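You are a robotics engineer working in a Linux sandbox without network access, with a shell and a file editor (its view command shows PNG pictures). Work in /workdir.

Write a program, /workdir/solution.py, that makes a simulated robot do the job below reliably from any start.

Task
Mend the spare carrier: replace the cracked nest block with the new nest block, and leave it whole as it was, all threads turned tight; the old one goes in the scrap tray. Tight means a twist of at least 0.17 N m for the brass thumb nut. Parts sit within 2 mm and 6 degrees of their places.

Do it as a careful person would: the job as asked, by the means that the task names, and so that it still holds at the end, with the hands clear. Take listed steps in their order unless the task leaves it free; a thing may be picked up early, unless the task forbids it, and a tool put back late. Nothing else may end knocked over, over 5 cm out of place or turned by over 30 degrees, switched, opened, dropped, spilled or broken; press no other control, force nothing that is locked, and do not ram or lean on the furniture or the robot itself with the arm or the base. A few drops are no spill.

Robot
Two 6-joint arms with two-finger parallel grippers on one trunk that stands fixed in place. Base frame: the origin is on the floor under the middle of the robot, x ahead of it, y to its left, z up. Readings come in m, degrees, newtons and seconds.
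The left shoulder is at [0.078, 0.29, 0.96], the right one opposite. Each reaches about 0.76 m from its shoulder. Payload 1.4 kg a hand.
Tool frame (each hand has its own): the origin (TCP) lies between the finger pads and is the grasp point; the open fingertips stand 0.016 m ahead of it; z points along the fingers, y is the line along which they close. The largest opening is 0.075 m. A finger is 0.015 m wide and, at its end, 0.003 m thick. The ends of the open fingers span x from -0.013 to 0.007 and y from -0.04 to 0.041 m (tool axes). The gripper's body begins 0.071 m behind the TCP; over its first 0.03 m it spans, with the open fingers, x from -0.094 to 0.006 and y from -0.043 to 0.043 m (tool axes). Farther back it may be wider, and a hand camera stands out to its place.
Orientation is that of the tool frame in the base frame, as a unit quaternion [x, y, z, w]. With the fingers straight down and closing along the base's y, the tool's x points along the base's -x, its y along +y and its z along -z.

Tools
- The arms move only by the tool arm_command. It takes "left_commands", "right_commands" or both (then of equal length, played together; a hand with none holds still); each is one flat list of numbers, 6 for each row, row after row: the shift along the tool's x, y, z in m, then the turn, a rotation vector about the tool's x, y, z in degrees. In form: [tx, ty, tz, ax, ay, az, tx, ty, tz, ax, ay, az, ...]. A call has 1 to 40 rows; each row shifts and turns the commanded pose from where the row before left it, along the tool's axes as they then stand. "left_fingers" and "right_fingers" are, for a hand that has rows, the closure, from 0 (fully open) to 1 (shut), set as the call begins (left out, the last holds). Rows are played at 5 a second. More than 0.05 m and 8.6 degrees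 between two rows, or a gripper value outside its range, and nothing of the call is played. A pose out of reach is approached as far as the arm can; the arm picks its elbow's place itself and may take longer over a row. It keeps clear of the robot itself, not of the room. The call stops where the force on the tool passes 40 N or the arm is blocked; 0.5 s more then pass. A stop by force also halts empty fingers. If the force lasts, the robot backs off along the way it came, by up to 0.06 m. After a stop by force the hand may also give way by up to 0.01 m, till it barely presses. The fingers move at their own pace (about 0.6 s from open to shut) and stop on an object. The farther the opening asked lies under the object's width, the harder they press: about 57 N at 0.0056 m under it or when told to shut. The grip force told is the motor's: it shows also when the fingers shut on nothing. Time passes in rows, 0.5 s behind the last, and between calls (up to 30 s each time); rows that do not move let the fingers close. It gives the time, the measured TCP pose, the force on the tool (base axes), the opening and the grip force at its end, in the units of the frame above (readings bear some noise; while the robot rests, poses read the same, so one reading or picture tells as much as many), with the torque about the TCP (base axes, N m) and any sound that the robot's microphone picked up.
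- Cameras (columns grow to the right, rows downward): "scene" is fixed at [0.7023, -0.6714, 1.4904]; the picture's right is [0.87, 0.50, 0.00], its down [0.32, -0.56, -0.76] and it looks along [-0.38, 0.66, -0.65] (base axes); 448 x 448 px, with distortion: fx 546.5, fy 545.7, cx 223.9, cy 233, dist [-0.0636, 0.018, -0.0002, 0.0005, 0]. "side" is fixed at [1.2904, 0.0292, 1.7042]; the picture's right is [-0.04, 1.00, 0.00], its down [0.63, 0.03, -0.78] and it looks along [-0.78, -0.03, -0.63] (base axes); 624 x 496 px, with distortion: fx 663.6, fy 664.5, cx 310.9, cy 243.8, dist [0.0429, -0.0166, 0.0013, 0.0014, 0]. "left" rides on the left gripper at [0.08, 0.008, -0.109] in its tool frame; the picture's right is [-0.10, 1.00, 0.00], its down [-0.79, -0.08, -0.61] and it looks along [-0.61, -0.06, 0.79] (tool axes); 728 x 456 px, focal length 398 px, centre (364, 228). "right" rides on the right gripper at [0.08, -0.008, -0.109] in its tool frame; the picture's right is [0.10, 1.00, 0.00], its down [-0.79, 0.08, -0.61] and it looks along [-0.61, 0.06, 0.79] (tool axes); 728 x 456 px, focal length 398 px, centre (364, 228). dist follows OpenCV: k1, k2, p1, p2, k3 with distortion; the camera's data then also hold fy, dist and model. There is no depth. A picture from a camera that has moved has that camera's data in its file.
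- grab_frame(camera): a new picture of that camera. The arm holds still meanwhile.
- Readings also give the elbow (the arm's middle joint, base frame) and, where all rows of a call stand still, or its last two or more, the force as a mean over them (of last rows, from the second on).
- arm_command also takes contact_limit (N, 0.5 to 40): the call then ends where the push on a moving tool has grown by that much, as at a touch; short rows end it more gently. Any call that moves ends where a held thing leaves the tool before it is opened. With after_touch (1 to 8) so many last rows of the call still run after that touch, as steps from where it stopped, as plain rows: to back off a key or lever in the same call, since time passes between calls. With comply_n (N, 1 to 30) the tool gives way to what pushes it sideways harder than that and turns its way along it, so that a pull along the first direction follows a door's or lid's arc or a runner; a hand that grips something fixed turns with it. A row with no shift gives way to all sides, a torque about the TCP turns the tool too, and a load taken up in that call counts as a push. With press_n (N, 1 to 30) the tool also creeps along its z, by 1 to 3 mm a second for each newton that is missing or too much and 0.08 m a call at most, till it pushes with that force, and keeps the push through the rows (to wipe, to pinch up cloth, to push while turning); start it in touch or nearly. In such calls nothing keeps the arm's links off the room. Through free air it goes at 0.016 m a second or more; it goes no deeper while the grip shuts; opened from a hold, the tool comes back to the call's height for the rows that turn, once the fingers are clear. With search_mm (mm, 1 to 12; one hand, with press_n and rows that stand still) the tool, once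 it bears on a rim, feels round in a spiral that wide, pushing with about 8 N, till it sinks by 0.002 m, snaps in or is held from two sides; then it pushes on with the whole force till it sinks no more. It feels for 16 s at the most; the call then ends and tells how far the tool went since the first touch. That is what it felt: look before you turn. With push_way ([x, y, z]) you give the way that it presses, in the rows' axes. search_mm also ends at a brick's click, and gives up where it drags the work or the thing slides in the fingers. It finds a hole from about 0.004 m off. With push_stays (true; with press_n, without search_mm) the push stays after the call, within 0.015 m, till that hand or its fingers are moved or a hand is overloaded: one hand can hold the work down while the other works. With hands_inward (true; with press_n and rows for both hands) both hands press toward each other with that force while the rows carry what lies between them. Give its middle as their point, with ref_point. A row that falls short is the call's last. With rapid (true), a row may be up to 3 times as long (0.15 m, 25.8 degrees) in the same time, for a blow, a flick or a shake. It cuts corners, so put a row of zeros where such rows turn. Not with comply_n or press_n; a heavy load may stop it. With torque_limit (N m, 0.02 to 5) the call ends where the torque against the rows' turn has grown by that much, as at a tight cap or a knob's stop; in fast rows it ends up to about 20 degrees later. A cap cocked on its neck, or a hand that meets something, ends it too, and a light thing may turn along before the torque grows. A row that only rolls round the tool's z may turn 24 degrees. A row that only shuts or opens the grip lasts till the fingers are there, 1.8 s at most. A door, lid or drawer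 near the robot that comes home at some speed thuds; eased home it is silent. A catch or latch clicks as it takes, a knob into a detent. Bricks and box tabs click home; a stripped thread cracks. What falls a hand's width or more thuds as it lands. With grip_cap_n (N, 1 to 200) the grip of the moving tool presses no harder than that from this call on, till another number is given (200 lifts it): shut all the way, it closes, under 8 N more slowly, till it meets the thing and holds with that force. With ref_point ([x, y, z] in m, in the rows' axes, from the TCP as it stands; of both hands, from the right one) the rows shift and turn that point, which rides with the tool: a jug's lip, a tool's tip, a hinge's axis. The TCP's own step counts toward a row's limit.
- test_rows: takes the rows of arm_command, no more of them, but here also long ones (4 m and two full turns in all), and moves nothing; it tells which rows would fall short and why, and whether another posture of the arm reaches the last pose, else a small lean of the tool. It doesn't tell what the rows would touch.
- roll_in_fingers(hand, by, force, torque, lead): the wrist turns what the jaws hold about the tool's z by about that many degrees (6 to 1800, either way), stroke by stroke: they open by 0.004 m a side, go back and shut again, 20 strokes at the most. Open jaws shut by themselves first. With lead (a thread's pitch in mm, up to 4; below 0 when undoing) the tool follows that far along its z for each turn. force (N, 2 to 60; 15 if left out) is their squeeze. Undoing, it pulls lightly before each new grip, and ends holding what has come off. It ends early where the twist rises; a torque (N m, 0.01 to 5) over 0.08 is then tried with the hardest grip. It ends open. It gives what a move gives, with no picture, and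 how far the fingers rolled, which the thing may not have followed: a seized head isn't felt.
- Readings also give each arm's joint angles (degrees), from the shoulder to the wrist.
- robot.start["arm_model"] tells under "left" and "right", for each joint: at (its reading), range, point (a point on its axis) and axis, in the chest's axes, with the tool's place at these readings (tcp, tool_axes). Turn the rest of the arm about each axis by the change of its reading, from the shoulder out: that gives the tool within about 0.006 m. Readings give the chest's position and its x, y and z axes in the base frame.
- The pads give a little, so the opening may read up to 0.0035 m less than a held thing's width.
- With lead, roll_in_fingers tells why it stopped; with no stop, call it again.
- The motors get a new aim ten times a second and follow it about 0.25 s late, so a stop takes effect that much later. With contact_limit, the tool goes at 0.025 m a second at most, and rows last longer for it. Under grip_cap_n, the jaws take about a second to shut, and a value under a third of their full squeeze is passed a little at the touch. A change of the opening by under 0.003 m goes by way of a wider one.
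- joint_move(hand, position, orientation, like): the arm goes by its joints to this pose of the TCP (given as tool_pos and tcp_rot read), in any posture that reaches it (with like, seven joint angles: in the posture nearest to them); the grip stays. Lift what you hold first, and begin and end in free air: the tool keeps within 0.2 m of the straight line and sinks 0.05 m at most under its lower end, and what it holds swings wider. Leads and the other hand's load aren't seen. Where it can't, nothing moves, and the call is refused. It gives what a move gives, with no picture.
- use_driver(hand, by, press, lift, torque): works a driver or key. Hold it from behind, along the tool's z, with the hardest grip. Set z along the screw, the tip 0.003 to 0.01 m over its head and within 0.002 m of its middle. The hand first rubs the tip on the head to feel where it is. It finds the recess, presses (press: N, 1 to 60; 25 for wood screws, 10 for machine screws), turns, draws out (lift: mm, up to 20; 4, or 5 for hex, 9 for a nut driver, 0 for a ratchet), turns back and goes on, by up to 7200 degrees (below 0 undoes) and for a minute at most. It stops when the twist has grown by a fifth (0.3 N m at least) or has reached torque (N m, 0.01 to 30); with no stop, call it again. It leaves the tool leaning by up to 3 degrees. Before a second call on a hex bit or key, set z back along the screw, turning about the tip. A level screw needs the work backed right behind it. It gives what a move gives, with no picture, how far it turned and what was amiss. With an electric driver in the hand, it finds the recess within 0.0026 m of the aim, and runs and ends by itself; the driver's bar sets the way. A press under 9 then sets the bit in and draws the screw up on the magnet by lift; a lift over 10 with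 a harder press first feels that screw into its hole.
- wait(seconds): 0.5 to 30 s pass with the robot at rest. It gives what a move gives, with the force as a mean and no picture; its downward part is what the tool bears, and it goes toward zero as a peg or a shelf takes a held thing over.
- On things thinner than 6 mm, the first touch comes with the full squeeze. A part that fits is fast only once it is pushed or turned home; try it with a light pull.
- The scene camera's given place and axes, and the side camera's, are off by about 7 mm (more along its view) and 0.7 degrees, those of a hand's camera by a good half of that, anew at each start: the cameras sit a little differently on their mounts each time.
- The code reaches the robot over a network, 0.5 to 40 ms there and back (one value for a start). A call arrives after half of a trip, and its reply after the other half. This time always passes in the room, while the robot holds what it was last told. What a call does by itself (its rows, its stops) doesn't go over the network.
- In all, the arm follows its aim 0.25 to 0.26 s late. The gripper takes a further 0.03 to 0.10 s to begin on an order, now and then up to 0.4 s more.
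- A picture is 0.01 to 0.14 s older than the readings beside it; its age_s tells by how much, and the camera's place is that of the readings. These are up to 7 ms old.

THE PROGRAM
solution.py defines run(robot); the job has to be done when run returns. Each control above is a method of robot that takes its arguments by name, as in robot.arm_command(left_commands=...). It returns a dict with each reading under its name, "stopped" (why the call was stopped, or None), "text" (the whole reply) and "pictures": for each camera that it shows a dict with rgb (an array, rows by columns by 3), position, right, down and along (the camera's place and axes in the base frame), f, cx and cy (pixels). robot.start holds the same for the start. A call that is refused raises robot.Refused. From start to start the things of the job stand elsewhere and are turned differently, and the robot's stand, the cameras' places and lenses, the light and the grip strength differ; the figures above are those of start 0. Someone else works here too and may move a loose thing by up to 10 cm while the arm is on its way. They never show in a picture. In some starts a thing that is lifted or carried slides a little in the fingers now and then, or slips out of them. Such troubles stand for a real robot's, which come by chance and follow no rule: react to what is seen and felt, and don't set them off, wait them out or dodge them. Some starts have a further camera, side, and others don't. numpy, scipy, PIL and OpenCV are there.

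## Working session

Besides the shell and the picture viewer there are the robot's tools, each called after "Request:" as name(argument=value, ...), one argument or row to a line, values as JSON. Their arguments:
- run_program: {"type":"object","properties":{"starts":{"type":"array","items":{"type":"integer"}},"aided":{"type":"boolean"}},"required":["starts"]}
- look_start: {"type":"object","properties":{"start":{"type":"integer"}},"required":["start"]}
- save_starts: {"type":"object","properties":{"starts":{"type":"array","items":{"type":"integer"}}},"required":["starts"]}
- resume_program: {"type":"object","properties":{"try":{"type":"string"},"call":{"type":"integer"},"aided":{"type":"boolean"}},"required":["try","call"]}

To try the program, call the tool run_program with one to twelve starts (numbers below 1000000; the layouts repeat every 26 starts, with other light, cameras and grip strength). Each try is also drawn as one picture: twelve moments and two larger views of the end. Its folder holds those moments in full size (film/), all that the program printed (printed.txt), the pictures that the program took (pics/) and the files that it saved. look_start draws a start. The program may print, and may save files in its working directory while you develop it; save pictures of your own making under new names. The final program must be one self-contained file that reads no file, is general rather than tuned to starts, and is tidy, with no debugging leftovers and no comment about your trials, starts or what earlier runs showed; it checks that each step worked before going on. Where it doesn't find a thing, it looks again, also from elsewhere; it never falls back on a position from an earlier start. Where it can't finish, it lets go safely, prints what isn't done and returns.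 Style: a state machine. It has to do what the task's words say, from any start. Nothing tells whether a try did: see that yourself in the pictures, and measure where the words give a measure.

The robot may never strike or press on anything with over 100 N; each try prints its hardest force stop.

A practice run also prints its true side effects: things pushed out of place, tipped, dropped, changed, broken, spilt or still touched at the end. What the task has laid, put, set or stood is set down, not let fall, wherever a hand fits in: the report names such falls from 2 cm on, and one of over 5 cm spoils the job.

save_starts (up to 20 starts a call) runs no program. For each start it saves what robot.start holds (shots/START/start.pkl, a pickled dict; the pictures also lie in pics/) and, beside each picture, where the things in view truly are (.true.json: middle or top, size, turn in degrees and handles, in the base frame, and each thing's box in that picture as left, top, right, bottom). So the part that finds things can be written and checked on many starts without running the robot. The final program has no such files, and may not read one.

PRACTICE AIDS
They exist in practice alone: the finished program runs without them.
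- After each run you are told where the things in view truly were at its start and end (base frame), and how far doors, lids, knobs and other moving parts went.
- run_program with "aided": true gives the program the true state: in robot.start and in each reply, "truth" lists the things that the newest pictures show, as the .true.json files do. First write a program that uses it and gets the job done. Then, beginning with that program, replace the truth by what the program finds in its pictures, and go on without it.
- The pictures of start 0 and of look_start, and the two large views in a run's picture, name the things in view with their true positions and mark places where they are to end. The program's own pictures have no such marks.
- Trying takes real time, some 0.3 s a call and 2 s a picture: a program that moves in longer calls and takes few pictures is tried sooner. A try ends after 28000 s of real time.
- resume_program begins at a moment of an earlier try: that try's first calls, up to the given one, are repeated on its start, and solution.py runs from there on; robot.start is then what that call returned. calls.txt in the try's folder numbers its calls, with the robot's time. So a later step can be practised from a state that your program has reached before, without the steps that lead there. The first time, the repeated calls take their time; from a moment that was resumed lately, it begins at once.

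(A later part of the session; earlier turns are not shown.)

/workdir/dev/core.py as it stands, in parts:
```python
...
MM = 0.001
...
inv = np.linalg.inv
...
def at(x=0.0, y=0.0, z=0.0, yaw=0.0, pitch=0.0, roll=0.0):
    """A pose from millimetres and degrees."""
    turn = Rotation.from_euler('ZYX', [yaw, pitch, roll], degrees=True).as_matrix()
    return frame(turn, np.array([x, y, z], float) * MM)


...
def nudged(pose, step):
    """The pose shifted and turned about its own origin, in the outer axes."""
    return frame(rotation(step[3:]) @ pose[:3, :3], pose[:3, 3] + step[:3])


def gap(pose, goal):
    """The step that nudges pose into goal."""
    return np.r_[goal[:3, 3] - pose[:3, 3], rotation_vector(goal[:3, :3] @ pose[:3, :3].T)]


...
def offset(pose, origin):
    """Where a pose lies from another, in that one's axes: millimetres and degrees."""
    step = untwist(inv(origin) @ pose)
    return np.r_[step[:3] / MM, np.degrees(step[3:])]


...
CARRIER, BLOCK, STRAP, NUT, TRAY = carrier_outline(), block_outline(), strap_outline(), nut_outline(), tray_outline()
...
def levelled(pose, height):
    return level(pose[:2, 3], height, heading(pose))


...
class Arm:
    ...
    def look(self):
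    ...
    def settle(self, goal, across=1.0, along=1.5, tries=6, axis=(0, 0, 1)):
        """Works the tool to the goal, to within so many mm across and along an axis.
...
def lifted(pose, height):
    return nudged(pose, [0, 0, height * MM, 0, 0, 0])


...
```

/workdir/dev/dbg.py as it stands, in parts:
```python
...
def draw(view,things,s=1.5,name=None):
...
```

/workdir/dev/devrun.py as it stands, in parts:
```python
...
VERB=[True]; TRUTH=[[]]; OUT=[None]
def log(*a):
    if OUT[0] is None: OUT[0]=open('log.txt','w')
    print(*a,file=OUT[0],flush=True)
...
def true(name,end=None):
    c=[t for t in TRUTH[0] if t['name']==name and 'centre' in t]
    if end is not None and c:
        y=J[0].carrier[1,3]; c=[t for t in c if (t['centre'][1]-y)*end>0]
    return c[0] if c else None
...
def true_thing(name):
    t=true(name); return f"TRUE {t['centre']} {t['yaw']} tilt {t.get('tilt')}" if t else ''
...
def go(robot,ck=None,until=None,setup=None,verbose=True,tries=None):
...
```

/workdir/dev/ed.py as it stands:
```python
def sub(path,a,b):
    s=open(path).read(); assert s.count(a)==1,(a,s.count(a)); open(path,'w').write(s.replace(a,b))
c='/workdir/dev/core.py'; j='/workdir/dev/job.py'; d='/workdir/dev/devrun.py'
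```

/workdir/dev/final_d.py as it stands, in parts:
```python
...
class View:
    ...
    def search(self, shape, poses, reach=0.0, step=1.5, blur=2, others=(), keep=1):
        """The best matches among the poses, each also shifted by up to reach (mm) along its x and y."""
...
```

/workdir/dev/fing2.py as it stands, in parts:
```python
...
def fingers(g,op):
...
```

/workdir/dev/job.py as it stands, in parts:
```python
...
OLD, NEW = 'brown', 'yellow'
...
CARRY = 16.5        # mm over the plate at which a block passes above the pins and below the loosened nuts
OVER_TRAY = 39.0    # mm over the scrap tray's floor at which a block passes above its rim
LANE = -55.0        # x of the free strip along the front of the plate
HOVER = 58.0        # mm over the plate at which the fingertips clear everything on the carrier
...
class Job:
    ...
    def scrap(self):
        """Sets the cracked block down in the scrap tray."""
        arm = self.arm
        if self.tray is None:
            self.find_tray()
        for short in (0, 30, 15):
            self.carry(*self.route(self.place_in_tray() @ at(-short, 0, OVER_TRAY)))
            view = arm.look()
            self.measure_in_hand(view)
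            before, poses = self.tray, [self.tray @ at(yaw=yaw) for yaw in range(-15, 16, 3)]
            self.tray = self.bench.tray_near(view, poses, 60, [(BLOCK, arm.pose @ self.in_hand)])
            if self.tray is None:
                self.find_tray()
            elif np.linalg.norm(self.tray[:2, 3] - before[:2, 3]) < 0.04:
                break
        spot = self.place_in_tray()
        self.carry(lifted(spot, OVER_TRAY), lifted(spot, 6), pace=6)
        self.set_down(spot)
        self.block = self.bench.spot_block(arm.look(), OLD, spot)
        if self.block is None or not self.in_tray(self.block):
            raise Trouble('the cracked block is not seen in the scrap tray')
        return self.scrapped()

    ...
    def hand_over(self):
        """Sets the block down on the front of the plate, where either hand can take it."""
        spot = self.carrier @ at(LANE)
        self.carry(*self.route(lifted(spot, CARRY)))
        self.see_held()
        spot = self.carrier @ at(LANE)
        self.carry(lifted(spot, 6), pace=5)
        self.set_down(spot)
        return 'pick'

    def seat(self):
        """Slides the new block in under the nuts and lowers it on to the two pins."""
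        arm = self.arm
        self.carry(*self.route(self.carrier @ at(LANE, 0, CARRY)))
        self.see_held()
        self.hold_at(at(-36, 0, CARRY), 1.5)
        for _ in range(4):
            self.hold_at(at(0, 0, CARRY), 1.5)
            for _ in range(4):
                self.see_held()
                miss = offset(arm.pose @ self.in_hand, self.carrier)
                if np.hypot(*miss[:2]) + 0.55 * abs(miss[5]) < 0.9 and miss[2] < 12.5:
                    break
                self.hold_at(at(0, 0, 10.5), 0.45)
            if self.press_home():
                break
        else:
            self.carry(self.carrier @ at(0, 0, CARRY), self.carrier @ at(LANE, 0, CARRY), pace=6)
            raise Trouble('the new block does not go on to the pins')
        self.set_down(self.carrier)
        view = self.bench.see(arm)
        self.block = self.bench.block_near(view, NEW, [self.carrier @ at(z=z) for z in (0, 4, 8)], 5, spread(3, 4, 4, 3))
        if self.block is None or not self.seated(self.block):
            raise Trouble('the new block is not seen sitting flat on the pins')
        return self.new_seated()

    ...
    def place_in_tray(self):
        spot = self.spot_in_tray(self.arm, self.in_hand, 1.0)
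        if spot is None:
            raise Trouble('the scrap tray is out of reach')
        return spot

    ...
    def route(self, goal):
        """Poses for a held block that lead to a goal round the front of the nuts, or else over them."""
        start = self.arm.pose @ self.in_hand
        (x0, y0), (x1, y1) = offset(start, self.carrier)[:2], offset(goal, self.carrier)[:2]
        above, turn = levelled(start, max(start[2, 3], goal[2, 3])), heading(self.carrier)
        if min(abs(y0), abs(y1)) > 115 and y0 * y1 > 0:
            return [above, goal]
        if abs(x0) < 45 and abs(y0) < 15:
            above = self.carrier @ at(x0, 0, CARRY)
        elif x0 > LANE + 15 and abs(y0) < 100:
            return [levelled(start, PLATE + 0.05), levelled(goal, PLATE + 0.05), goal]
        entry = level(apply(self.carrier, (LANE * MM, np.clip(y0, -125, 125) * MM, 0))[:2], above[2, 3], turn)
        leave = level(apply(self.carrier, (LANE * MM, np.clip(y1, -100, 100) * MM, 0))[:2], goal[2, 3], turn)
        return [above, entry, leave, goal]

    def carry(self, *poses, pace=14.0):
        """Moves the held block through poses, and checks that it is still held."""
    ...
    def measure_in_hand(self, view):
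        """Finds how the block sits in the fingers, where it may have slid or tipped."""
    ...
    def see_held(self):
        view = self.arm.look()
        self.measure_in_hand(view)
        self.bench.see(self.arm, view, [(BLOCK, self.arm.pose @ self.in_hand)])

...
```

```bash
cd /workdir && sed -n 1,490p dev/core.py
```

```text
from collections import Counter
from types import SimpleNamespace

import cv2
import numpy as np
from scipy.spatial.transform import Rotation

MM = 0.001
TABLE = 0.800
PLATE = TABLE + 0.022
inv = np.linalg.inv


class Trouble(Exception):
    """A step has not worked; the message says what was seen or felt."""


def first(found):
    return next((item for item in found if item is not None), None)


# ---------------------------------------------------------------- poses

def rotation(vector):
    return cv2.Rodrigues(np.asarray(vector, float))[0]


def rotation_vector(matrix):
    return Rotation.from_matrix(matrix).as_rotvec()


def frame(turn, place):
    pose = np.eye(4)
    pose[:3, :3], pose[:3, 3] = turn, place
    return pose


def at(x=0.0, y=0.0, z=0.0, yaw=0.0, pitch=0.0, roll=0.0):
    """A pose from millimetres and degrees."""
    turn = Rotation.from_euler('ZYX', [yaw, pitch, roll], degrees=True).as_matrix()
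    return frame(turn, np.array([x, y, z], float) * MM)


def twist(step):
    """A pose from a shift and a rotation vector."""
    return frame(rotation(step[3:]), step[:3])


def untwist(pose):
    return np.r_[pose[:3, 3], rotation_vector(pose[:3, :3])]


def nudged(pose, step):
    """The pose shifted and turned about its own origin, in the outer axes."""
    return frame(rotation(step[3:]) @ pose[:3, :3], pose[:3, 3] + step[:3])


def gap(pose, goal):
    """The step that nudges pose into goal."""
    return np.r_[goal[:3, 3] - pose[:3, 3], rotation_vector(goal[:3, :3] @ pose[:3, :3].T)]


def apply(pose, points):
    return np.asarray(points) @ pose[:3, :3].T + pose[:3, 3]


def offset(pose, origin):
    """Where a pose lies from another, in that one's axes: millimetres and degrees."""
    step = untwist(inv(origin) @ pose)
    return np.r_[step[:3] / MM, np.degrees(step[3:])]


def heading(pose):
    return np.degrees(np.arctan2(pose[1, 0], pose[0, 0]))


def tilt(pose):
    return np.degrees(np.arccos(min(pose[2, 2], 1.0)))


def wrap(angle, period=360.0):
    return (angle + period / 2) % period - period / 2


def spread(shift, lift, lean, yaw):
    """Standard deviations of a pose, from millimetres and degrees."""
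    return np.r_[np.array([shift, shift, lift]) * MM, np.radians([lean, lean, yaw])]


# ---------------------------------------------------------------- outlines of the things

class Outline:
    """Edge points of a thing, and the solids that hide what lies behind it (given in mm).

    A point may have a side that is the brighter, and a side from which alone it is an edge."""

    def __init__(self, parts=()):
        self.points, self.tangents, self.bright, self.facing = (np.zeros((0, 3)) for _ in range(4))
        self.boxes, self.discs, self.parts = [], [], list(parts)
        for shape, pose in parts:
            self.add(apply(pose, shape.points) / MM, *(v @ pose[:3, :3].T for v in (shape.tangents, shape.bright, shape.facing)))

    def add(self, points, tangents, bright, facing=(0, 0, 0)):
        self.points = np.vstack([self.points, points * MM])
        self.tangents = np.vstack([self.tangents, np.broadcast_to(tangents, points.shape)])
        self.bright = np.vstack([self.bright, np.broadcast_to(bright, points.shape)])
        self.facing = np.vstack([self.facing, np.broadcast_to(facing, points.shape)])

    def line(self, a, b, step=2.5, bright=(0, 0, 0), facing=(0, 0, 0)):
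        a, b = np.array(a, float), np.array(b, float)
        length = np.linalg.norm(b - a)
        count = max(1, round(length / step))
        self.add(a + np.outer((np.arange(count) + 0.5) / count, b - a), (b - a) / length, bright, facing)

    def rect(self, x0, x1, y0, y1, z, bright=0, step=2.5, facing=0):
        """bright and facing: 1 for the inside, -1 for the outside."""
        corners = np.array([(x0, y0, z), (x1, y0, z), (x1, y1, z), (x0, y1, z)], float)
        for a, b in zip(corners, np.roll(corners, 1, axis=0)):
            inward = np.sign(corners.mean(0) - (a + b) / 2) * (a == b) * (1, 1, 0)
            self.line(a, b, step, bright * inward, facing * inward)

    def posts(self, x, y, z0, z1):
        """The four upright edges of a box round the origin."""
        for corner in ((x, y), (x, -y), (-x, y), (-x, -y)):
            self.line((*corner, z0), (*corner, z1), step=2)

    def circle(self, x, y, z, radius, bright=0, count=16):
        angles = np.arange(count) * 2 * np.pi / count
        out = np.c_[np.cos(angles), np.sin(angles), np.zeros(count)]
        self.add(np.array([x, y, z]) + radius * out, np.cross([0, 0, 1], out), -bright * out)

    def box(self, x0, x1, y0, y1, z0, z1):
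        self.boxes.append(np.sort(np.array([(x0, y0, z0), (x1, y1, z1)]) * MM, axis=0))

    def disc(self, x, y, z0, z1, radius):
        self.discs.append(np.array([x, y, z0, z1, radius]) * MM)

    def hides(self, points, eye, skin=0.0002):
        rays = eye - points
        rays[np.abs(rays) < 1e-9] = 1e-9
        hidden = np.zeros(len(points), bool)
        for shape, pose in self.parts:
            hidden |= shape.hides(apply(inv(pose), points), apply(inv(pose), eye))
        for low, high in self.boxes:
            a, b = (low + skin - points) / rays, (high - skin - points) / rays
            hidden |= np.maximum(a, b).min(1) > np.minimum(a, b).max(1).clip(0)
        for x, y, z0, z1, radius in self.discs:
            aside = points[:, :2] - (x, y)
            square, mixed = (rays[:, :2] ** 2).sum(1), (aside * rays[:, :2]).sum(1)
            root = np.sqrt((mixed ** 2 - square * ((aside ** 2).sum(1) - (radius - skin) ** 2)).clip(0))
            a, b = (z0 + skin - points[:, 2]) / rays[:, 2], (z1 - skin - points[:, 2]) / rays[:, 2]
            enter = np.maximum((-mixed - root) / square, np.minimum(a, b)).clip(0)
            hidden |= np.minimum((-mixed + root) / square, np.maximum(a, b)) > enter
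        return hidden


STUD = 52.0
STRAP_FOOT, STRAP_TOP = 10.0, 22.0
PINS = ((-12, 30), (12, -30))


def carrier_outline():
    """Origin: the middle of the plate's top; y runs along the straps; the label is at -x."""
    shape = Outline()
    shape.rect(-79.7, 79.7, -79.7, 79.7, -1.2, -1, 4, facing=1)
    shape.rect(-79.7, 79.7, -79.7, 79.7, -15.2, -1, 4, facing=-1)
    shape.box(-79, 79, -79, 79, -15, -1.2)
    shape.rect(-70.6, -57.4, -32.15, 32.15, 0.1, 1)
    for end in (-1, 1):
        shape.box(-15, 15, 66 * end, 79 * end, 0, 10)
        for y in (66 * end, 79 * end):
            shape.line((-12, y, 10), (12, y, 10), 1.5)
        for side in (-1, 1):
            shape.circle(66 * side, 66 * end, 0.3, 6, 1, 20)
            shape.box(12 * side, 15 * side, 66 * end, 79 * end, 0, 14)
            shape.line((15 * side, 66 * end, 0), (15 * side, 79 * end, 0), 1.5, (-side, 0, 0))
            for x, facing in ((12, side), (15, -side)):
                shape.line((x * side, 66 * end, 14), (x * side, 79 * end, 14), 1.5, facing=(facing, 0, 0))
            for y in (66 * end, 79 * end):
                shape.line((15 * side, y, 0), (15 * side, y, 14), 1.5)
    return shape


def block_outline():
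    """Origin: the middle of the block's foot; y runs along it."""
    shape = Outline()
    shape.rect(-20, 20, -37, 37, 0, 1)
    shape.box(-20, 20, -37, 37, 0, 10)
    shape.rect(-20, 20, -22, 22, 24)
    shape.box(-20, 20, -22, 22, 9, 24)
    shape.rect(-15.9, 15.9, -21.9, 21.9, 28)
    shape.rect(-13.5, 13.5, -19.5, 19.5, 28)
    shape.rect(-7, 7, -12, 12, 24.1, -1, 2)
    shape.posts(20, 37, 0, 10)
    shape.posts(20, 22, 10, 24)
    for end, (x, y) in zip((1, -1), PINS):
        shape.line((-20, 37 * end, 10), (20, 37 * end, 10))
        shape.circle(x, y, 10, 3.3, -1, 12)
        shape.box(13.5 * end, 15.9 * end, -21.9, 21.9, 23, 28)
        shape.box(-15.9, 15.9, 19.5 * end, 21.9 * end, 23, 28)
        for side in (-1, 1):
            shape.line((20 * side, 22 * end, 10), (20 * side, 37 * end, 10))
    return shape


def strap_outline():
    """Origin: the middle of the strap's underside, on the stud; y runs along it."""
    shape = Outline()
    shape.rect(-10, 10, -26, 26, 12, 0, 1.5)
    shape.rect(-10, 10, -26, 26, 0.2, 0, 2.5)
    shape.posts(10, 26, 0, 12)
    shape.box(-10, 10, -26, 26, 0, 12)
    return shape


def nut_outline():
    """Origin: the middle of the nut's underside."""
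    shape = Outline()
    shape.circle(0, 0, 13.3, 12, 0, 48)
    shape.circle(0, 0, 0.5, 12, 0, 48)
    shape.circle(0, 0, 14, 3.3, -1, 16)
    shape.disc(0, 0, 0, 13.3, 12)
    return shape


def tray_outline():
    """The scrap tray. Origin: the middle of its foot; y runs along it."""
    shape = Outline()
    for side in (-1, 1):
        for inset, z in ((0, 31.5), (3, 31.5), (0, 1.5)):
            shape.line(((62 - inset) * side, -66, z), ((62 - inset) * side, 66, z), step=4)
            shape.line((-53, (75 - inset) * side, z), (53, (75 - inset) * side, z), step=4)
        shape.box(59 * side, 62 * side, -72, 72, 0, 31.5)
        shape.box(-59, 59, 72 * side, 75 * side, 0, 31.5)
    shape.box(-61, 61, -74, 74, 0, 4)
    return shape


CARRIER, BLOCK, STRAP, NUT, TRAY = carrier_outline(), block_outline(), strap_outline(), nut_outline(), tray_outline()
HUES = {'yellow': (36.5, 66), 'brown': (23.5, 36.5), 'orange': (10, 27)}
FINGERTIP = 14.5


def finger_corners(opening, side):
    """Tip (inner, outer), kink, shoulder, the tip's far corner, and the pad's far end, in tool axes."""
    corners = np.array([(6.1, -0.2, 15.2), (6.1, 2.73, 15.2), (6.39, 7.42, -12.08),
                        (6.13, 21.46, -45), (-8.22, -0.2, 13.5), (-45.9, 1.84, -30)])
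    return (corners + (0, opening / 2, 0)) * (1, side, 1)


def finger_outline(opening):
    shape = Outline()
    for side in (-1, 1):
        corners = finger_corners(opening, side)
        for a, b, step in ((0, 1, 1), (1, 2, 2), (2, 3, 2.2), (0, 4, 3), (4, 5, 3)):
            shape.line(corners[a], corners[b], step)
    return shape


# ---------------------------------------------------------------- pictures

PLAN_CELL = 2.0
PLAN = np.arange(0.1, 0.85, PLAN_CELL * MM), np.arange(-0.65, 0.65, PLAN_CELL * MM)
BENCH_TINT = np.array([1.05, 1.035, 0.915])


def balanced(rgb):
    """A picture without its camera's colour cast: its greys are given the tint of the bench."""
    pixels = rgb[::4, ::4].reshape(-1, 3).astype(float)
    pixels = pixels[(pixels.max(1) > 60) & (pixels.max(1) < 245)]
    tints, tint = pixels / pixels.mean(1, keepdims=True), BENCH_TINT
    for within in (0.25, 0.12):
        greys = tints[np.abs(tints - tint).max(1) < within]
        tint = np.median(greys, axis=0) if len(greys) > 100 else tint
    return (rgb * (BENCH_TINT / tint / 255)).astype(np.float32)


class View:
    """A picture with its camera's pose; outlines are searched for and fitted in it."""

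    def __init__(self, picture):
        self.rgb = np.ascontiguousarray(picture['rgb'], np.uint8)
        axes = np.array([picture['right'], picture['down'], picture['along']]).T
        self.pose = frame(Rotation.from_matrix(axes).as_matrix(), picture['position'])
        self.focal = np.array([picture['f'], picture.get('fy', picture['f'])])
        self.centre = np.array([picture['cx'], picture['cy']])
        if picture.get('dist') is not None:
            lens = np.array([[self.focal[0], 0, self.centre[0]], [0, self.focal[1], self.centre[1]], [0, 0, 1]])
            self.rgb = cv2.undistort(self.rgb, lens, np.array(picture['dist'], float))
        self.lab = cv2.GaussianBlur(cv2.cvtColor(self.rgb.astype(np.float32) / 255, cv2.COLOR_RGB2Lab), (0, 0), 0.7)
        self.free = np.zeros(self.rgb.shape[:2], np.uint8)
        self.free[3:-3, 3:-3] = 1
        self.edge_maps = {}

    def project(self, points):
        """Pixels of points that are given in the camera's axes."""
        return points[..., :2] / points[..., 2:].clip(0.01) * self.focal + self.centre

    def cells(self, pixels):
        rows, columns = self.free.shape
        whole = np.rint(pixels).astype(int)
        return whole[..., 1].clip(0, rows - 1), whole[..., 0].clip(0, columns - 1)

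    def mask_fingers(self, mount, opening):
        cover = np.zeros_like(self.free)
        cover[380:] = 1
        for side in (-1, 1):
            corners = self.project(apply(inv(mount), finger_corners(opening, side) * MM))
            tip, outer, kink, shoulder, far, end = corners
            polygon = [far, tip, outer, kink, shoulder, 3 * shoulder - 2 * kink, 3 * end - 2 * far]
            cv2.fillPoly(cover, [np.rint(polygon).astype(np.int32)], 1)
        self.free[cv2.dilate(cover, np.ones((9, 9), np.uint8)) > 0] = 0

    def colour(self, name):
        """For each pixel: 1 where it has the named colour."""
        hue, saturation, value = cv2.split(cv2.cvtColor(cv2.GaussianBlur(balanced(self.rgb), (0, 0), 0.7), cv2.COLOR_RGB2HSV))
        low, high = HUES[name]
        return ((hue > low) & (hue < high) & (value > 0.12) & (self.free > 0)) * ((saturation - 0.27) / 0.1).clip(0, 1)

    def share_of(self, name, pose, points, others=()):
        """The share of these points of a thing (mm) that show the named colour, hidden ones aside."""
        points = apply(pose, np.array(points) * MM)
        for solid, place in others:
            points = points[~solid.hides(apply(inv(place), points), apply(inv(place), self.pose[:3, 3]))]
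        cells = self.cells(self.project(apply(inv(self.pose), points)))
        return float(self.colour(name)[cells].sum() / max(1, self.free[cells].sum()))

    def patches(self, name, height, area):
        """Places of patches of a colour on a level plane, those nearest to the area (square mm) first."""
        grid = np.dstack([*np.meshgrid(*PLAN, indexing='ij'), np.full((len(PLAN[0]), len(PLAN[1])), height)])
        pixels = self.project(apply(inv(self.pose), grid)).clip(-9, 9999).astype(np.float32)
        plan = cv2.remap(self.colour(name).astype(np.float32), pixels, None, cv2.INTER_LINEAR)
        mask = cv2.morphologyEx((plan > 0.5).astype(np.uint8), cv2.MORPH_CLOSE, np.ones((3, 3)))
        mask = cv2.morphologyEx(mask, cv2.MORPH_OPEN, np.ones((3, 3)))
        found = []
        for contour in cv2.findContours(mask, cv2.RETR_EXTERNAL, cv2.CHAIN_APPROX_SIMPLE)[0]:
            misfit = abs(np.log((cv2.contourArea(cv2.convexHull(contour)) * PLAN_CELL ** 2 + 1) / area))
            if misfit < 1.4:
                column, row = cv2.minAreaRect(contour)[0]
                found.append((misfit, (PLAN[0][0] + row * PLAN_CELL * MM, PLAN[1][0] + column * PLAN_CELL * MM)))
        return [place for _, place in sorted(found)]

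    def unhidden(self, shape, pose, others):
        clear = ((apply(inv(pose), self.pose[:3, 3]) - shape.points) * shape.facing).sum(1) >= 0
        for solid, place in [(shape, pose), *others]:
            back = inv(place)
            clear &= ~solid.hides(apply(back @ pose, shape.points), apply(back, self.pose[:3, 3]))
        return clear

    def normals(self, shape, pose, chosen):
        """Pixels of the chosen edge points, their normals, and the side that should be the brighter."""
        local = inv(self.pose) @ pose
        points = shape.points[chosen]
        pixels = self.project(apply(local, points))
        along = self.project(apply(local, points + 1e-4 * shape.tangents[chosen])) - pixels
        normals = along[:, ::-1] * (-1, 1) / (np.linalg.norm(along, axis=1, keepdims=True) + 1e-12)
        brighter = self.project(apply(local, points + 1e-4 * shape.bright[chosen])) - pixels
        return pixels, normals, np.sign((brighter * normals).sum(1))

    def edges(self, blur):
        """For each of eight directions: how much of an edge lies across it near each pixel."""
        if blur not in self.edge_maps:
            dx, dy = cv2.Sobel(self.lab, -1, 1, 0) / 8, cv2.Sobel(self.lab, -1, 0, 1) / 8
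            angles = np.arange(8) * np.pi / 8
            across = np.array([np.linalg.norm(dx * np.cos(a) + dy * np.sin(a), axis=2) for a in angles], np.float32)
            clean = (across - 1.5 * np.roll(across, 4, axis=0) - 0.2).clip(0)
            round_kernel = cv2.getStructuringElement(cv2.MORPH_ELLIPSE, (2 * blur - 1,) * 2)
            maps = [cv2.GaussianBlur(cv2.dilate(e / (e + 1.5), round_kernel), (0, 0), 0.7 * blur) for e in clean]
            maps = np.array(maps)
            self.edge_maps[blur] = (maps - 0.6 * maps.mean(0) - 0.05) * self.free
        return self.edge_maps[blur]

    def search(self, shape, poses, reach=0.0, step=1.5, blur=2, others=(), keep=1):
        """The best matches among the poses, each also shifted by up to reach (mm) along its x and y."""
        line = np.arange(-int(reach / step), int(reach / step) + 1) * step * MM
        shifts = np.array([(x, y, 0) for x in line for y in line])
        maps, found = self.edges(blur), []
        sparse = np.arange(len(shape.points)) % (1 + len(shape.points) // 400) == 0
        for pose in poses:
            chosen = self.unhidden(shape, pose, others) & sparse
            normals = self.normals(shape, pose, chosen)[1]
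            channel = np.rint(np.arctan2(normals[:, 1], normals[:, 0]) * 8 / np.pi).astype(int) % 8
            local = inv(self.pose) @ pose
            points = apply(local, shape.points[chosen])[None] + (shifts @ local[:3, :3].T)[:, None]
            scores = maps[(channel, *self.cells(self.project(points.astype(np.float32))))].sum(1)
            found.append((scores.max(), pose @ frame(np.eye(3), shifts[scores.argmax()])))
        return [pose for _, pose in sorted(found, key=lambda item: -item[0])[:keep]]

    def nearest_edges(self, pixels, normals, brighter, radius):
        """How far along its normal each point's edge lies (pixels), and how distinct that edge is."""
        steps = np.arange(-radius - 1, radius + 1.01, 0.5)
        profile = 0
        for aside in (-1.5, 0, 1.5):
            grid = (pixels + aside * normals[:, ::-1] * (-1, 1))[:, None] + steps[:, None] * normals[:, None]
            profile = profile + cv2.remap(self.lab, grid.astype(np.float32), None, cv2.INTER_LINEAR) / 3
        change = profile[:, 2:] - profile[:, :-2]
        size = np.linalg.norm(change, axis=2) * (change[..., 0] * brighter[:, None] >= 0)
        before, middle, after, steps = size[:, :-2], size[:, 1:-1], size[:, 2:], steps[2:-2]
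        strength = middle / (middle + 4) * ((middle >= before) & (middle > after) & (middle > 1))
        best = np.arange(len(size)), (strength * np.exp(-0.5 * (steps / (0.8 * radius)) ** 2)).argmax(1)
        bend = np.minimum(before[best] - 2 * middle[best] + after[best], -1e-6)
        return steps[best[1]] + (0.25 * (before[best] - after[best]) / bend).clip(-0.25, 0.25), strength[best]

    def fit(self, shape, pose, sigma, radii=(6, 4, 3, 2, 2), others=(), prior=None):
        """Fits the outline to the picture's edges, held near the prior pose by sigma.

        Gives the pose, the share of the visible outline that lies on edges, and its number of points."""
        back = inv(pose if prior is None else prior)
        for radius in radii:
            chosen = self.unhidden(shape, pose, others)
            chosen &= self.free[self.cells(self.project(apply(inv(self.pose) @ pose, shape.points)))] > 0
            if chosen.sum() < 8:
                return pose, 0.0, 0
            pixels, normals, brighter = self.normals(shape, pose, chosen)
            offsets, weights = self.nearest_edges(pixels, normals, brighter, radius)
            targets, own = pixels + offsets[:, None] * normals, shape.points[chosen]
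            for turn in range(6):
                local = inv(self.pose) @ pose
                points = apply(local, own)
                miss = ((targets - self.project(points)) * normals).sum(1)
                slope = np.c_[normals, -(normals * points[:, :2]).sum(1) / points[:, 2]]
                slope = (slope * self.focal[0] / points[:, 2:]) @ local[:3, :3]
                slope = np.c_[slope, np.cross(own, slope)]
                trust = weights / (1 + (miss / max(0.6, 0.5 * radius * 0.7 ** turn)) ** 2) ** 2
                normal = slope.T @ (slope * trust[:, None]) + np.diag(sigma ** -2.0)
                pose = pose @ twist(np.linalg.solve(normal, slope.T @ (trust * miss) - untwist(back @ pose) / sigma ** 2))
        return pose, float(((np.abs(miss) < 0.9) & (weights > 0.25)).mean()), int(chosen.sum())

    def match(self, shape, poses, reach, sigma, others=()):
        """Searches and then fits; gives the best of the fits."""
        scale = self.focal[0] * MM / np.linalg.norm(poses[0][:3, 3] - self.pose[:3, 3])
        step = 2.0 if reach > 10 else 1.0
        blur = int(np.clip(round(0.6 * step * scale), 1, 3))
        starts = self.search(shape, poses, reach, step, blur, others, keep=3)
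        radii = (3 * blur + 1, 2 * blur + 1, blur + 1, 2, 2)
        return max((self.fit(shape, start, sigma, radii, others) for start in starts), key=lambda fit: fit[1] * fit[2] ** 0.5)


def level(place, height, yaw=0.0):
    """An upright pose at a place on the bench (m)."""
    return frame(at(yaw=yaw)[:3, :3], (place[0], place[1], height))


def levelled(pose, height):
    return level(pose[:2, 3], height, heading(pose))


# ---------------------------------------------------------------- an arm

class Chain:
    """The kinematics of the six moving joints."""
    JOINTS = [0, 1, 3, 4, 5, 6]

    def __init__(self, start, hand):
        model, chest = start['arm_model'][hand], frame(np.array(start['chest axes']).T, start['chest position'])
        self.zero = np.radians(model['at'])[self.JOINTS]
        self.limits = np.radians(model['range'])[self.JOINTS]
        self.limits[5] *= 0.95
        self.points = apply(chest, model['point'])[self.JOINTS]
        axes = (np.array(model['axis']) @ chest[:3, :3].T)[self.JOINTS]
        self.axes = axes / np.linalg.norm(axes, axis=1, keepdims=True)
        tool = chest @ frame(np.array(model['tool_axes']).T, model['tcp'])
        self.tool = frame(Rotation.from_matrix(tool[:3, :3]).as_matrix(), tool[:3, 3])

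    def forward(self, joints):
        """The tool's pose and its Jacobian."""
        moved, points, axes = np.eye(4), np.zeros((6, 3)), np.zeros((6, 3))
        for i, (point, axis) in enumerate(zip(self.points, self.axes)):
            points[i], axes[i] = apply(moved, point), moved[:3, :3] @ axis
            turn = rotation(axis * (joints[i] - self.zero[i]))
            moved = moved @ frame(turn, point - turn @ point)
        pose = moved @ self.tool
        return pose, np.vstack([np.cross(axes, pose[:3, 3] - points).T, axes.T])

    def spare(self, joints):
        """The least angle (degrees) between a joint and its limit."""
        return np.degrees(np.minimum(joints - self.limits[:, 0], self.limits[:, 1] - joints).min())

    def solve(self, goal, joints):
        for _ in range(40):
            pose, jacobian = self.forward(joints)
            miss = gap(pose, goal)
            if np.abs(miss).max() < 1e-5:
                return joints
            step = np.linalg.solve(jacobian.T @ jacobian + 1e-5 * np.eye(6), jacobian.T @ miss)
            joints = joints + step * min(1, 0.3 / np.abs(step).max())
        return None


class Arm:
```

```bash
cd /workdir && cat dev/devrun.py; cat dev/slides.py; python3 - <<'E'
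import glob,re
import numpy as np
for f in sorted(glob.glob('runs/0[34]*/log.txt')):
    prev=None
    for l in open(f):
        if l.startswith('==') or 'state' in l[:12]:
            if 'pick' in l: prev=None
        m=re.search(r'\[(\d+)\] held rel \[(.*?)\] in hand \[(.*?)\]',l)
        if m:
            v=np.array(m.group(3).split(),float); r=np.array(m.group(2).split(),float)
            if prev is None:
                if v[2]>33: print(f,m.group(1),'first look',v,r[:3])
            elif np.linalg.norm(v[:3]-prev[:3])>2.5: print(f,m.group(1),'change',(v-prev).round(1),r[:3])
            prev=v
E
```

```text
import sys; sys.path.append('/workdir/dev')
import time, traceback, pickle, os
import job, core
from job import *
from dbg import *
VERB=[True]; TRUTH=[[]]; OUT=[None]
def log(*a):
    if OUT[0] is None: OUT[0]=open('log.txt','w')
    print(*a,file=OUT[0],flush=True)
job.print=lambda *a: (log('!!',*a),print(*a))
class Log(Count):
    """logs calls"""
    def __getattr__(s,name):
        f=getattr(s.r,name)
        def g(**k):
            s.n+=1; r=f(**k); s.clock=r.get('clock',s.__dict__.get('clock',0)); s.last=r
            if r.get('stopped') or 'out of reach' in r.get('text',''): log('   STOP call',s.n,r['stopped'],'|',' '.join(l for l in r['text'].split('\n') if ': [' not in l)[:400])
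            for l in r.get('text','').split('\n'):
                if any(w in l.lower() for w in ('sound','heard','thud','click','crack ','left the','slid')): log('   NOTE call',s.n,l[:200])
            if name=='grab_frame':
                t=r.get('truth') or []; TRUTH[0]=t.get('things',[]) if isinstance(t,dict) else t
            return r
        return g
def true(name,end=None):
    c=[t for t in TRUTH[0] if t['name']==name and 'centre' in t]
    if end is not None and c:
        y=J[0].carrier[1,3]; c=[t for t in c if (t['centre'][1]-y)*end>0]
    return c[0] if c else None
def true_rise(end):
    t=true('brass thumb nut',end); C=true('spare carrier')
    if not t: return ''
    z=(t['centre'][2]-0.851)*1e3; f=(t['yaw']-(C['yaw'] if C else -90))/360
    return f'TRUE {f+round(z-f):.2f}'
def true_strap(end):
    t=true('strap clamp',end); C=true('spare carrier')
    return f"TRUE {wrap(end*(t['yaw']-(C['yaw'] if C else -90))-60,180)+60:.0f} z {(t['centre'][2]-0.828)*1e3:.0f} tilt {t.get('tilt')}" if t else ''
def true_thing(name):
    t=true(name); return f"TRUE {t['centre']} {t['yaw']} tilt {t.get('tilt')}" if t else ''
J=[None]
def patch(cls,name,after):
    f=getattr(cls,name)
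    def g(self,*a,**k):
        r=f(self,*a,**k); after(self,r,*a,**k); return r
    g.__name__=name; setattr(cls,name,g)
def n(): return J[0].robot.n if J[0] else 0
def F(arm): return np.array(arm.reply[arm.hand+'_contact_force']).round(1)
def rel(arm):
    j=J[0]; C=j.bench.known.get(arm.hand,j.bench.carrier)
    if C is None: return None
    return (apply(inv(C)@arm.pose@at(-1,0,FINGERTIP),np.zeros(3))*1e3).round(1)
def a_see(b,view,arm,v0=None,held=()):
    log(f'   [{n()}] see {arm.hand} C',(b.carrier[:2,3]*1e3).round(1),round(heading(b.carrier),1),'tip',rel(arm),'op',round(arm.opening,1),true_thing('spare carrier'))
    if VERB[0]: draw(view,b.solids()+list(held),1.0,f'v{n():04d}.jpg')
patch(Bench,'see',a_see); patch(Bench,'glance',a_see)
patch(Bench,'nut_rise',lambda b,r,v,e: log(f'   [{n()}] nut {e} seen {r if r is None else round(r,2)} count {J[0].nuts[e].rise:.2f}',true_rise(e)))
patch(Bench,'strap_state',lambda b,r,v,e: log(f'   [{n()}] strap {e}',np.round(r,1),true_strap(e)))
patch(Bench,'held_strap_height',lambda b,r,v,e,a,h: log(f'   [{n()}] heldstrap {e} seen {r:.1f} expected {h:.1f} top {10+J[0].nuts[e].rise:.1f}',true_strap(e)))
def a_block(b,r,view,colour,*a):
    log(f'   [{n()}] block_near {colour}',None if r is None else f'{(r[:3,3]*1e3).round(1)} rel {offset(r,b.carrier).round(1)}',true_thing('new nest block' if colour==NEW else 'cracked nest block'))
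    if r is not None and VERB[0]: draw(view,[(BLOCK,r)],1.0,f'b{n():04d}.jpg')
patch(Bench,'block_near',a_block)
def a_tray(b,r,view,*a):
    log(f'   [{n()}] tray_near',None if r is None else f'{(r[:3,3]*1e3).round(1)} {heading(r):.1f}')
    if r is not None and VERB[0]: draw(view,[(TRAY,r)],1.0,f't{n():04d}.jpg')
patch(Bench,'tray_near',a_tray)
patch(Arm,'settle',lambda a,r,goal,*x,**k: log(f'   [{n()}] settle miss',mm(a.miss(goal)),'F',F(a)))
patch(Arm,'jaws',lambda a,r,o,*x,**k: log(f'   [{n()}] jaws {o} -> {a.opening:.1f} tip',rel(a),'F',F(a)) if o==0 or o<30 else None)
def a_held(j,r,view):
    log(f'   [{n()}] held rel',offset(j.arm.pose@j.in_hand,j.carrier).round(1),'in hand',mm(untwist(j.in_hand)),true_thing('new nest block' if j.wanted==NEW else 'cracked nest block'))
    if VERB[0]: draw(view,[(BLOCK,view.pose@inv(j.arm.mount)@j.in_hand)],1.0,f'h{n():04d}.jpg')
patch(Job,'measure_in_hand',a_held)
patch(Job,'take_heel',lambda j,r,g,*a: log(f'   [{n()}] took heel',g.pitch,round(g.out,1),round(g.up,1)))
patch(Job,'lay_heel',lambda j,r,g,a,*x: log(f'   [{n()}] laid heel at',round(j.heel_height(g,a),1),rel(j.arm),F(j.arm)))
patch(Job,'plan_turns',lambda j,r,*a: log('   plan_turns',r))
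patch(Job,'plan_pick',lambda j,r,*a: log('   plan_pick',r))
def a_roll(j,r,grasp,yaw,holding,**o):
    if o.get('rest'): log(f'   [{n()}] roll {yaw:.0f} hold {holding} Mz {j.arm.moment[2]:.3f} F',F(j.arm))
patch(Job,'roll',a_roll)
SENDS=[]
_send=Arm.send
def send(self,commands,**o):
    q0,l0,lag=self.joints.copy(),self.lead(),self.lag(self.joints); who=[f.name for f in traceback.extract_stack()[-5:-1]]
    try: _send(self,commands,**o)
    finally: SENDS.append(dict(n=n(),hand=self.hand,who=who,q0=q0,l0=l0,lag=lag,q1=self.joints.copy(),l1=self.lead(),rows=len(commands),F=F(self),M=self.moment,op=self.opening,tip=rel(self)))
Arm.send=send
def go(robot,ck=None,until=None,setup=None,verbose=True,tries=None):
    VERB[0]=verbose
    if ck:
        j=pickle.load(open(ck,'rb')); j.robot=Log(robot,j.robot); j.bench.robot=j.robot
        for a in j.arms.values(): a.robot=j.robot; a.motors=getattr(a,'motors',a.joints)
    else:
        j=Job(Log(robot))
    J[0]=j
    if tries: j.TRIES=tries
    if setup: setup(j)
    try:
        while j.state!='finish':
            log(f'== {j.state} end {j.end} {j.wanted} call {j.robot.n} clock {j.robot.__dict__.get("clock",0):.0f} real {time.time()-j.robot.t0:.0f}')
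            pickle.dump(j,open(f'ck{j.robot.n}.pkl','wb'))
            if until and until(j): break
            j.step()
        else: j.run()
    except Exception:
        traceback.print_exc(file=sys.stdout); log(traceback.format_exc())
    pickle.dump(SENDS,open('sends.pkl','wb'))
    log(f'== end call {j.robot.n} clock {j.robot.__dict__.get("clock",0):.0f} real {time.time()-j.robot.t0:.0f}')
    return j
import re,sys,glob,numpy as np
for f in sorted(glob.glob(sys.argv[1]+'/log.txt')):
    out=[];last=None;lastb=None
    for l in open(f):
        if l.startswith('== pick'): last=None
        m=re.search(r'\[(\d+)\] held rel.*in hand \[(.*?)\]',l)
        if m:
            v=np.array(m.group(2).split(),float); v[3:]*=np.sign(v[4])
            if last is not None and (np.abs(v-last)[:3].max()>1.0 or abs(v[4]-last[4])>2): out.append(f'slide@{m.group(1)} {(v-last).round(1)}')
            last=v
        m=re.search(r'\[(\d+)\] block_near yellow.*TRUE \[(.*?)\]',l)
        if m:
            v=np.array(m.group(2).split(','),float)
            if lastb is not None and last is None and 0.004<np.abs(v-lastb).max(): out.append(f'moved@{m.group(1)} {((v-lastb)*1e3).round()}')
            lastb=v
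        if 'tray_near None' in l: out.append('trayNone')
    print(f[5:-8],*out)
runs/031_start121/log.txt 220 change [-1.   1.9  5.8 -0.8  5.9  1.2] [ -11.5 -218.6   11.6]
runs/031_start123/log.txt 192 first look [  13.9    0.3   37.3    0.2 -154.1    0.8] [0.9 0.7 8.8]
runs/032_start116/log.txt 239 change [ 1.1  0.1  4.1  0.1 -2.3  0. ] [  -2.2 -204.2   15.1]
runs/032_start125/log.txt 243 change [ 1.4  0.   3.6  0.2 -0.6  0.1] [ -86.6 -201.9   14.1]
runs/035_start116/log.txt 234 change [ 2.5  0.   4.5  1.2 -0.3  0.1] [  -1.8 -205.2   15.7]
runs/035_start120/log.txt 222 change [ 0.8 -0.1  3.4 -0.1 -1.8  0. ] [   0.3 -221.1   15.4]
runs/035_start123/log.txt 250 change [ 0.2 -0.2  5.6 -0.4 -7.4 -0.8] [-55.2   0.4  10.2]
runs/042_start119/log.txt 334 change [ 2.6 -0.1  4.6  0.3 -0.4 -0.4] [-57.4   0.    8.9]
runs/042_start226/log.txt 221 change [ 1.5  0.   4.2  0.  -1.2  0. ] [   8.2 -217.3   13.8]
runs/042_start226/log.txt 248 change [ 0.3 -0.1  2.8 -0.3 -3.6  0.1] [-54.7  -1.1  13. ]
runs/043_start7025/log.txt 274 first look [ 1.730e+01 -1.000e-01  3.730e+01 -3.000e-01 -1.517e+02  2.000e-01] [-61.6  -8.8   5.9]
```

```bash
cd /workdir && cp dev/job.py dev/job_v7.py && cp dev/core.py dev/core_v7.py && python3 - <<'E'
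import sys; sys.path.append('/workdir/dev')
from ed import *
sub(j,"""OVER_TRAY = 39.0    # mm over the scrap tray's floor at which a block passes above its rim
""","""OVER_TRAY = 41.0    # mm over the scrap tray's floor at which a block passes above its rim
LEG = 36.0          # mm that a block is carried between two looks at how it sits in the fingers
""")
sub(j,"""            self.carry(*self.route(self.place_in_tray() @ at(-short, 0, OVER_TRAY)))
            view = arm.look()
            self.measure_in_hand(view)
""","""            self.convey(self.place_in_tray() @ at(-short, 0, OVER_TRAY))
            view = arm.look()
""")
sub(j,"        self.carry(*self.route(lifted(spot, CARRY)))\n","        self.convey(lifted(spot, CARRY))\n")
sub(j,"""        self.carry(*self.route(self.carrier @ at(LANE, 0, CARRY)))
        self.see_held()""","""        self.convey(self.carrier @ at(LANE, 0, CARRY))
        self.see_held()""")
sub(j,"                self.carry(*self.route(self.carrier @ at(LANE, 0, CARRY)))\n","                self.convey(self.carrier @ at(LANE, 0, CARRY))\n")
sub(j,"""        return [above, entry, leave, goal]
""","""        return [above, entry, levelled(entry, max(entry[2, 3], goal[2, 3])), leave, goal]

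    def convey(self, goal):
        \"\"\"Carries the block to a goal by short legs, and lifts it again where it has sunk or slid in the fingers.\"\"\"
        arm = self.arm
        last = arm.pose @ self.in_hand
        for corner in self.route(goal):
            whole = gap(last, corner)
            length = np.linalg.norm(whole[:2]) / MM
            legs = int(length / LEG) + 1
            for stop in [nudged(last, whole * (leg + 1) / legs) for leg in range(legs)]:
                self.carry(stop)
                if length > 5:
                    self.measure_in_hand(arm.look())
                miss = offset(arm.pose @ self.in_hand, stop)
                if miss[2] - 0.4 * np.abs(miss[3:5]).max() < -3:
                    arm.settle(stop @ inv(self.in_hand), 4, 2, 3)
            last = corner
""")
E
cat > dev/runner_carry.py <<'E'
import sys; sys.path.append('/workdir/dev')
from devrun import *
def run(robot):
    go(robot,tries=4,until=lambda j: j.state=='swing_in')
E
python3 - <<'E'
import sys; sys.path.append('/workdir/dev')
from ed import *
sub(d,"""true_thing('new nest block' if j.wanted==NEW else 'cracked nest block'))
    if VERB[0]: draw(view,[(BLOCK,view.pose""","""true_thing('new nest block' if j.wanted==NEW else 'cracked nest block'),'FOOT',(true('new nest block' if j.wanted==NEW else 'cracked nest block') or {}).get('foot_top_z'))
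    if VERB[0]: draw(view,[(BLOCK,view.pose""")
E
cp dev/runner_carry.py solution.py
```

```text
(no output)
```

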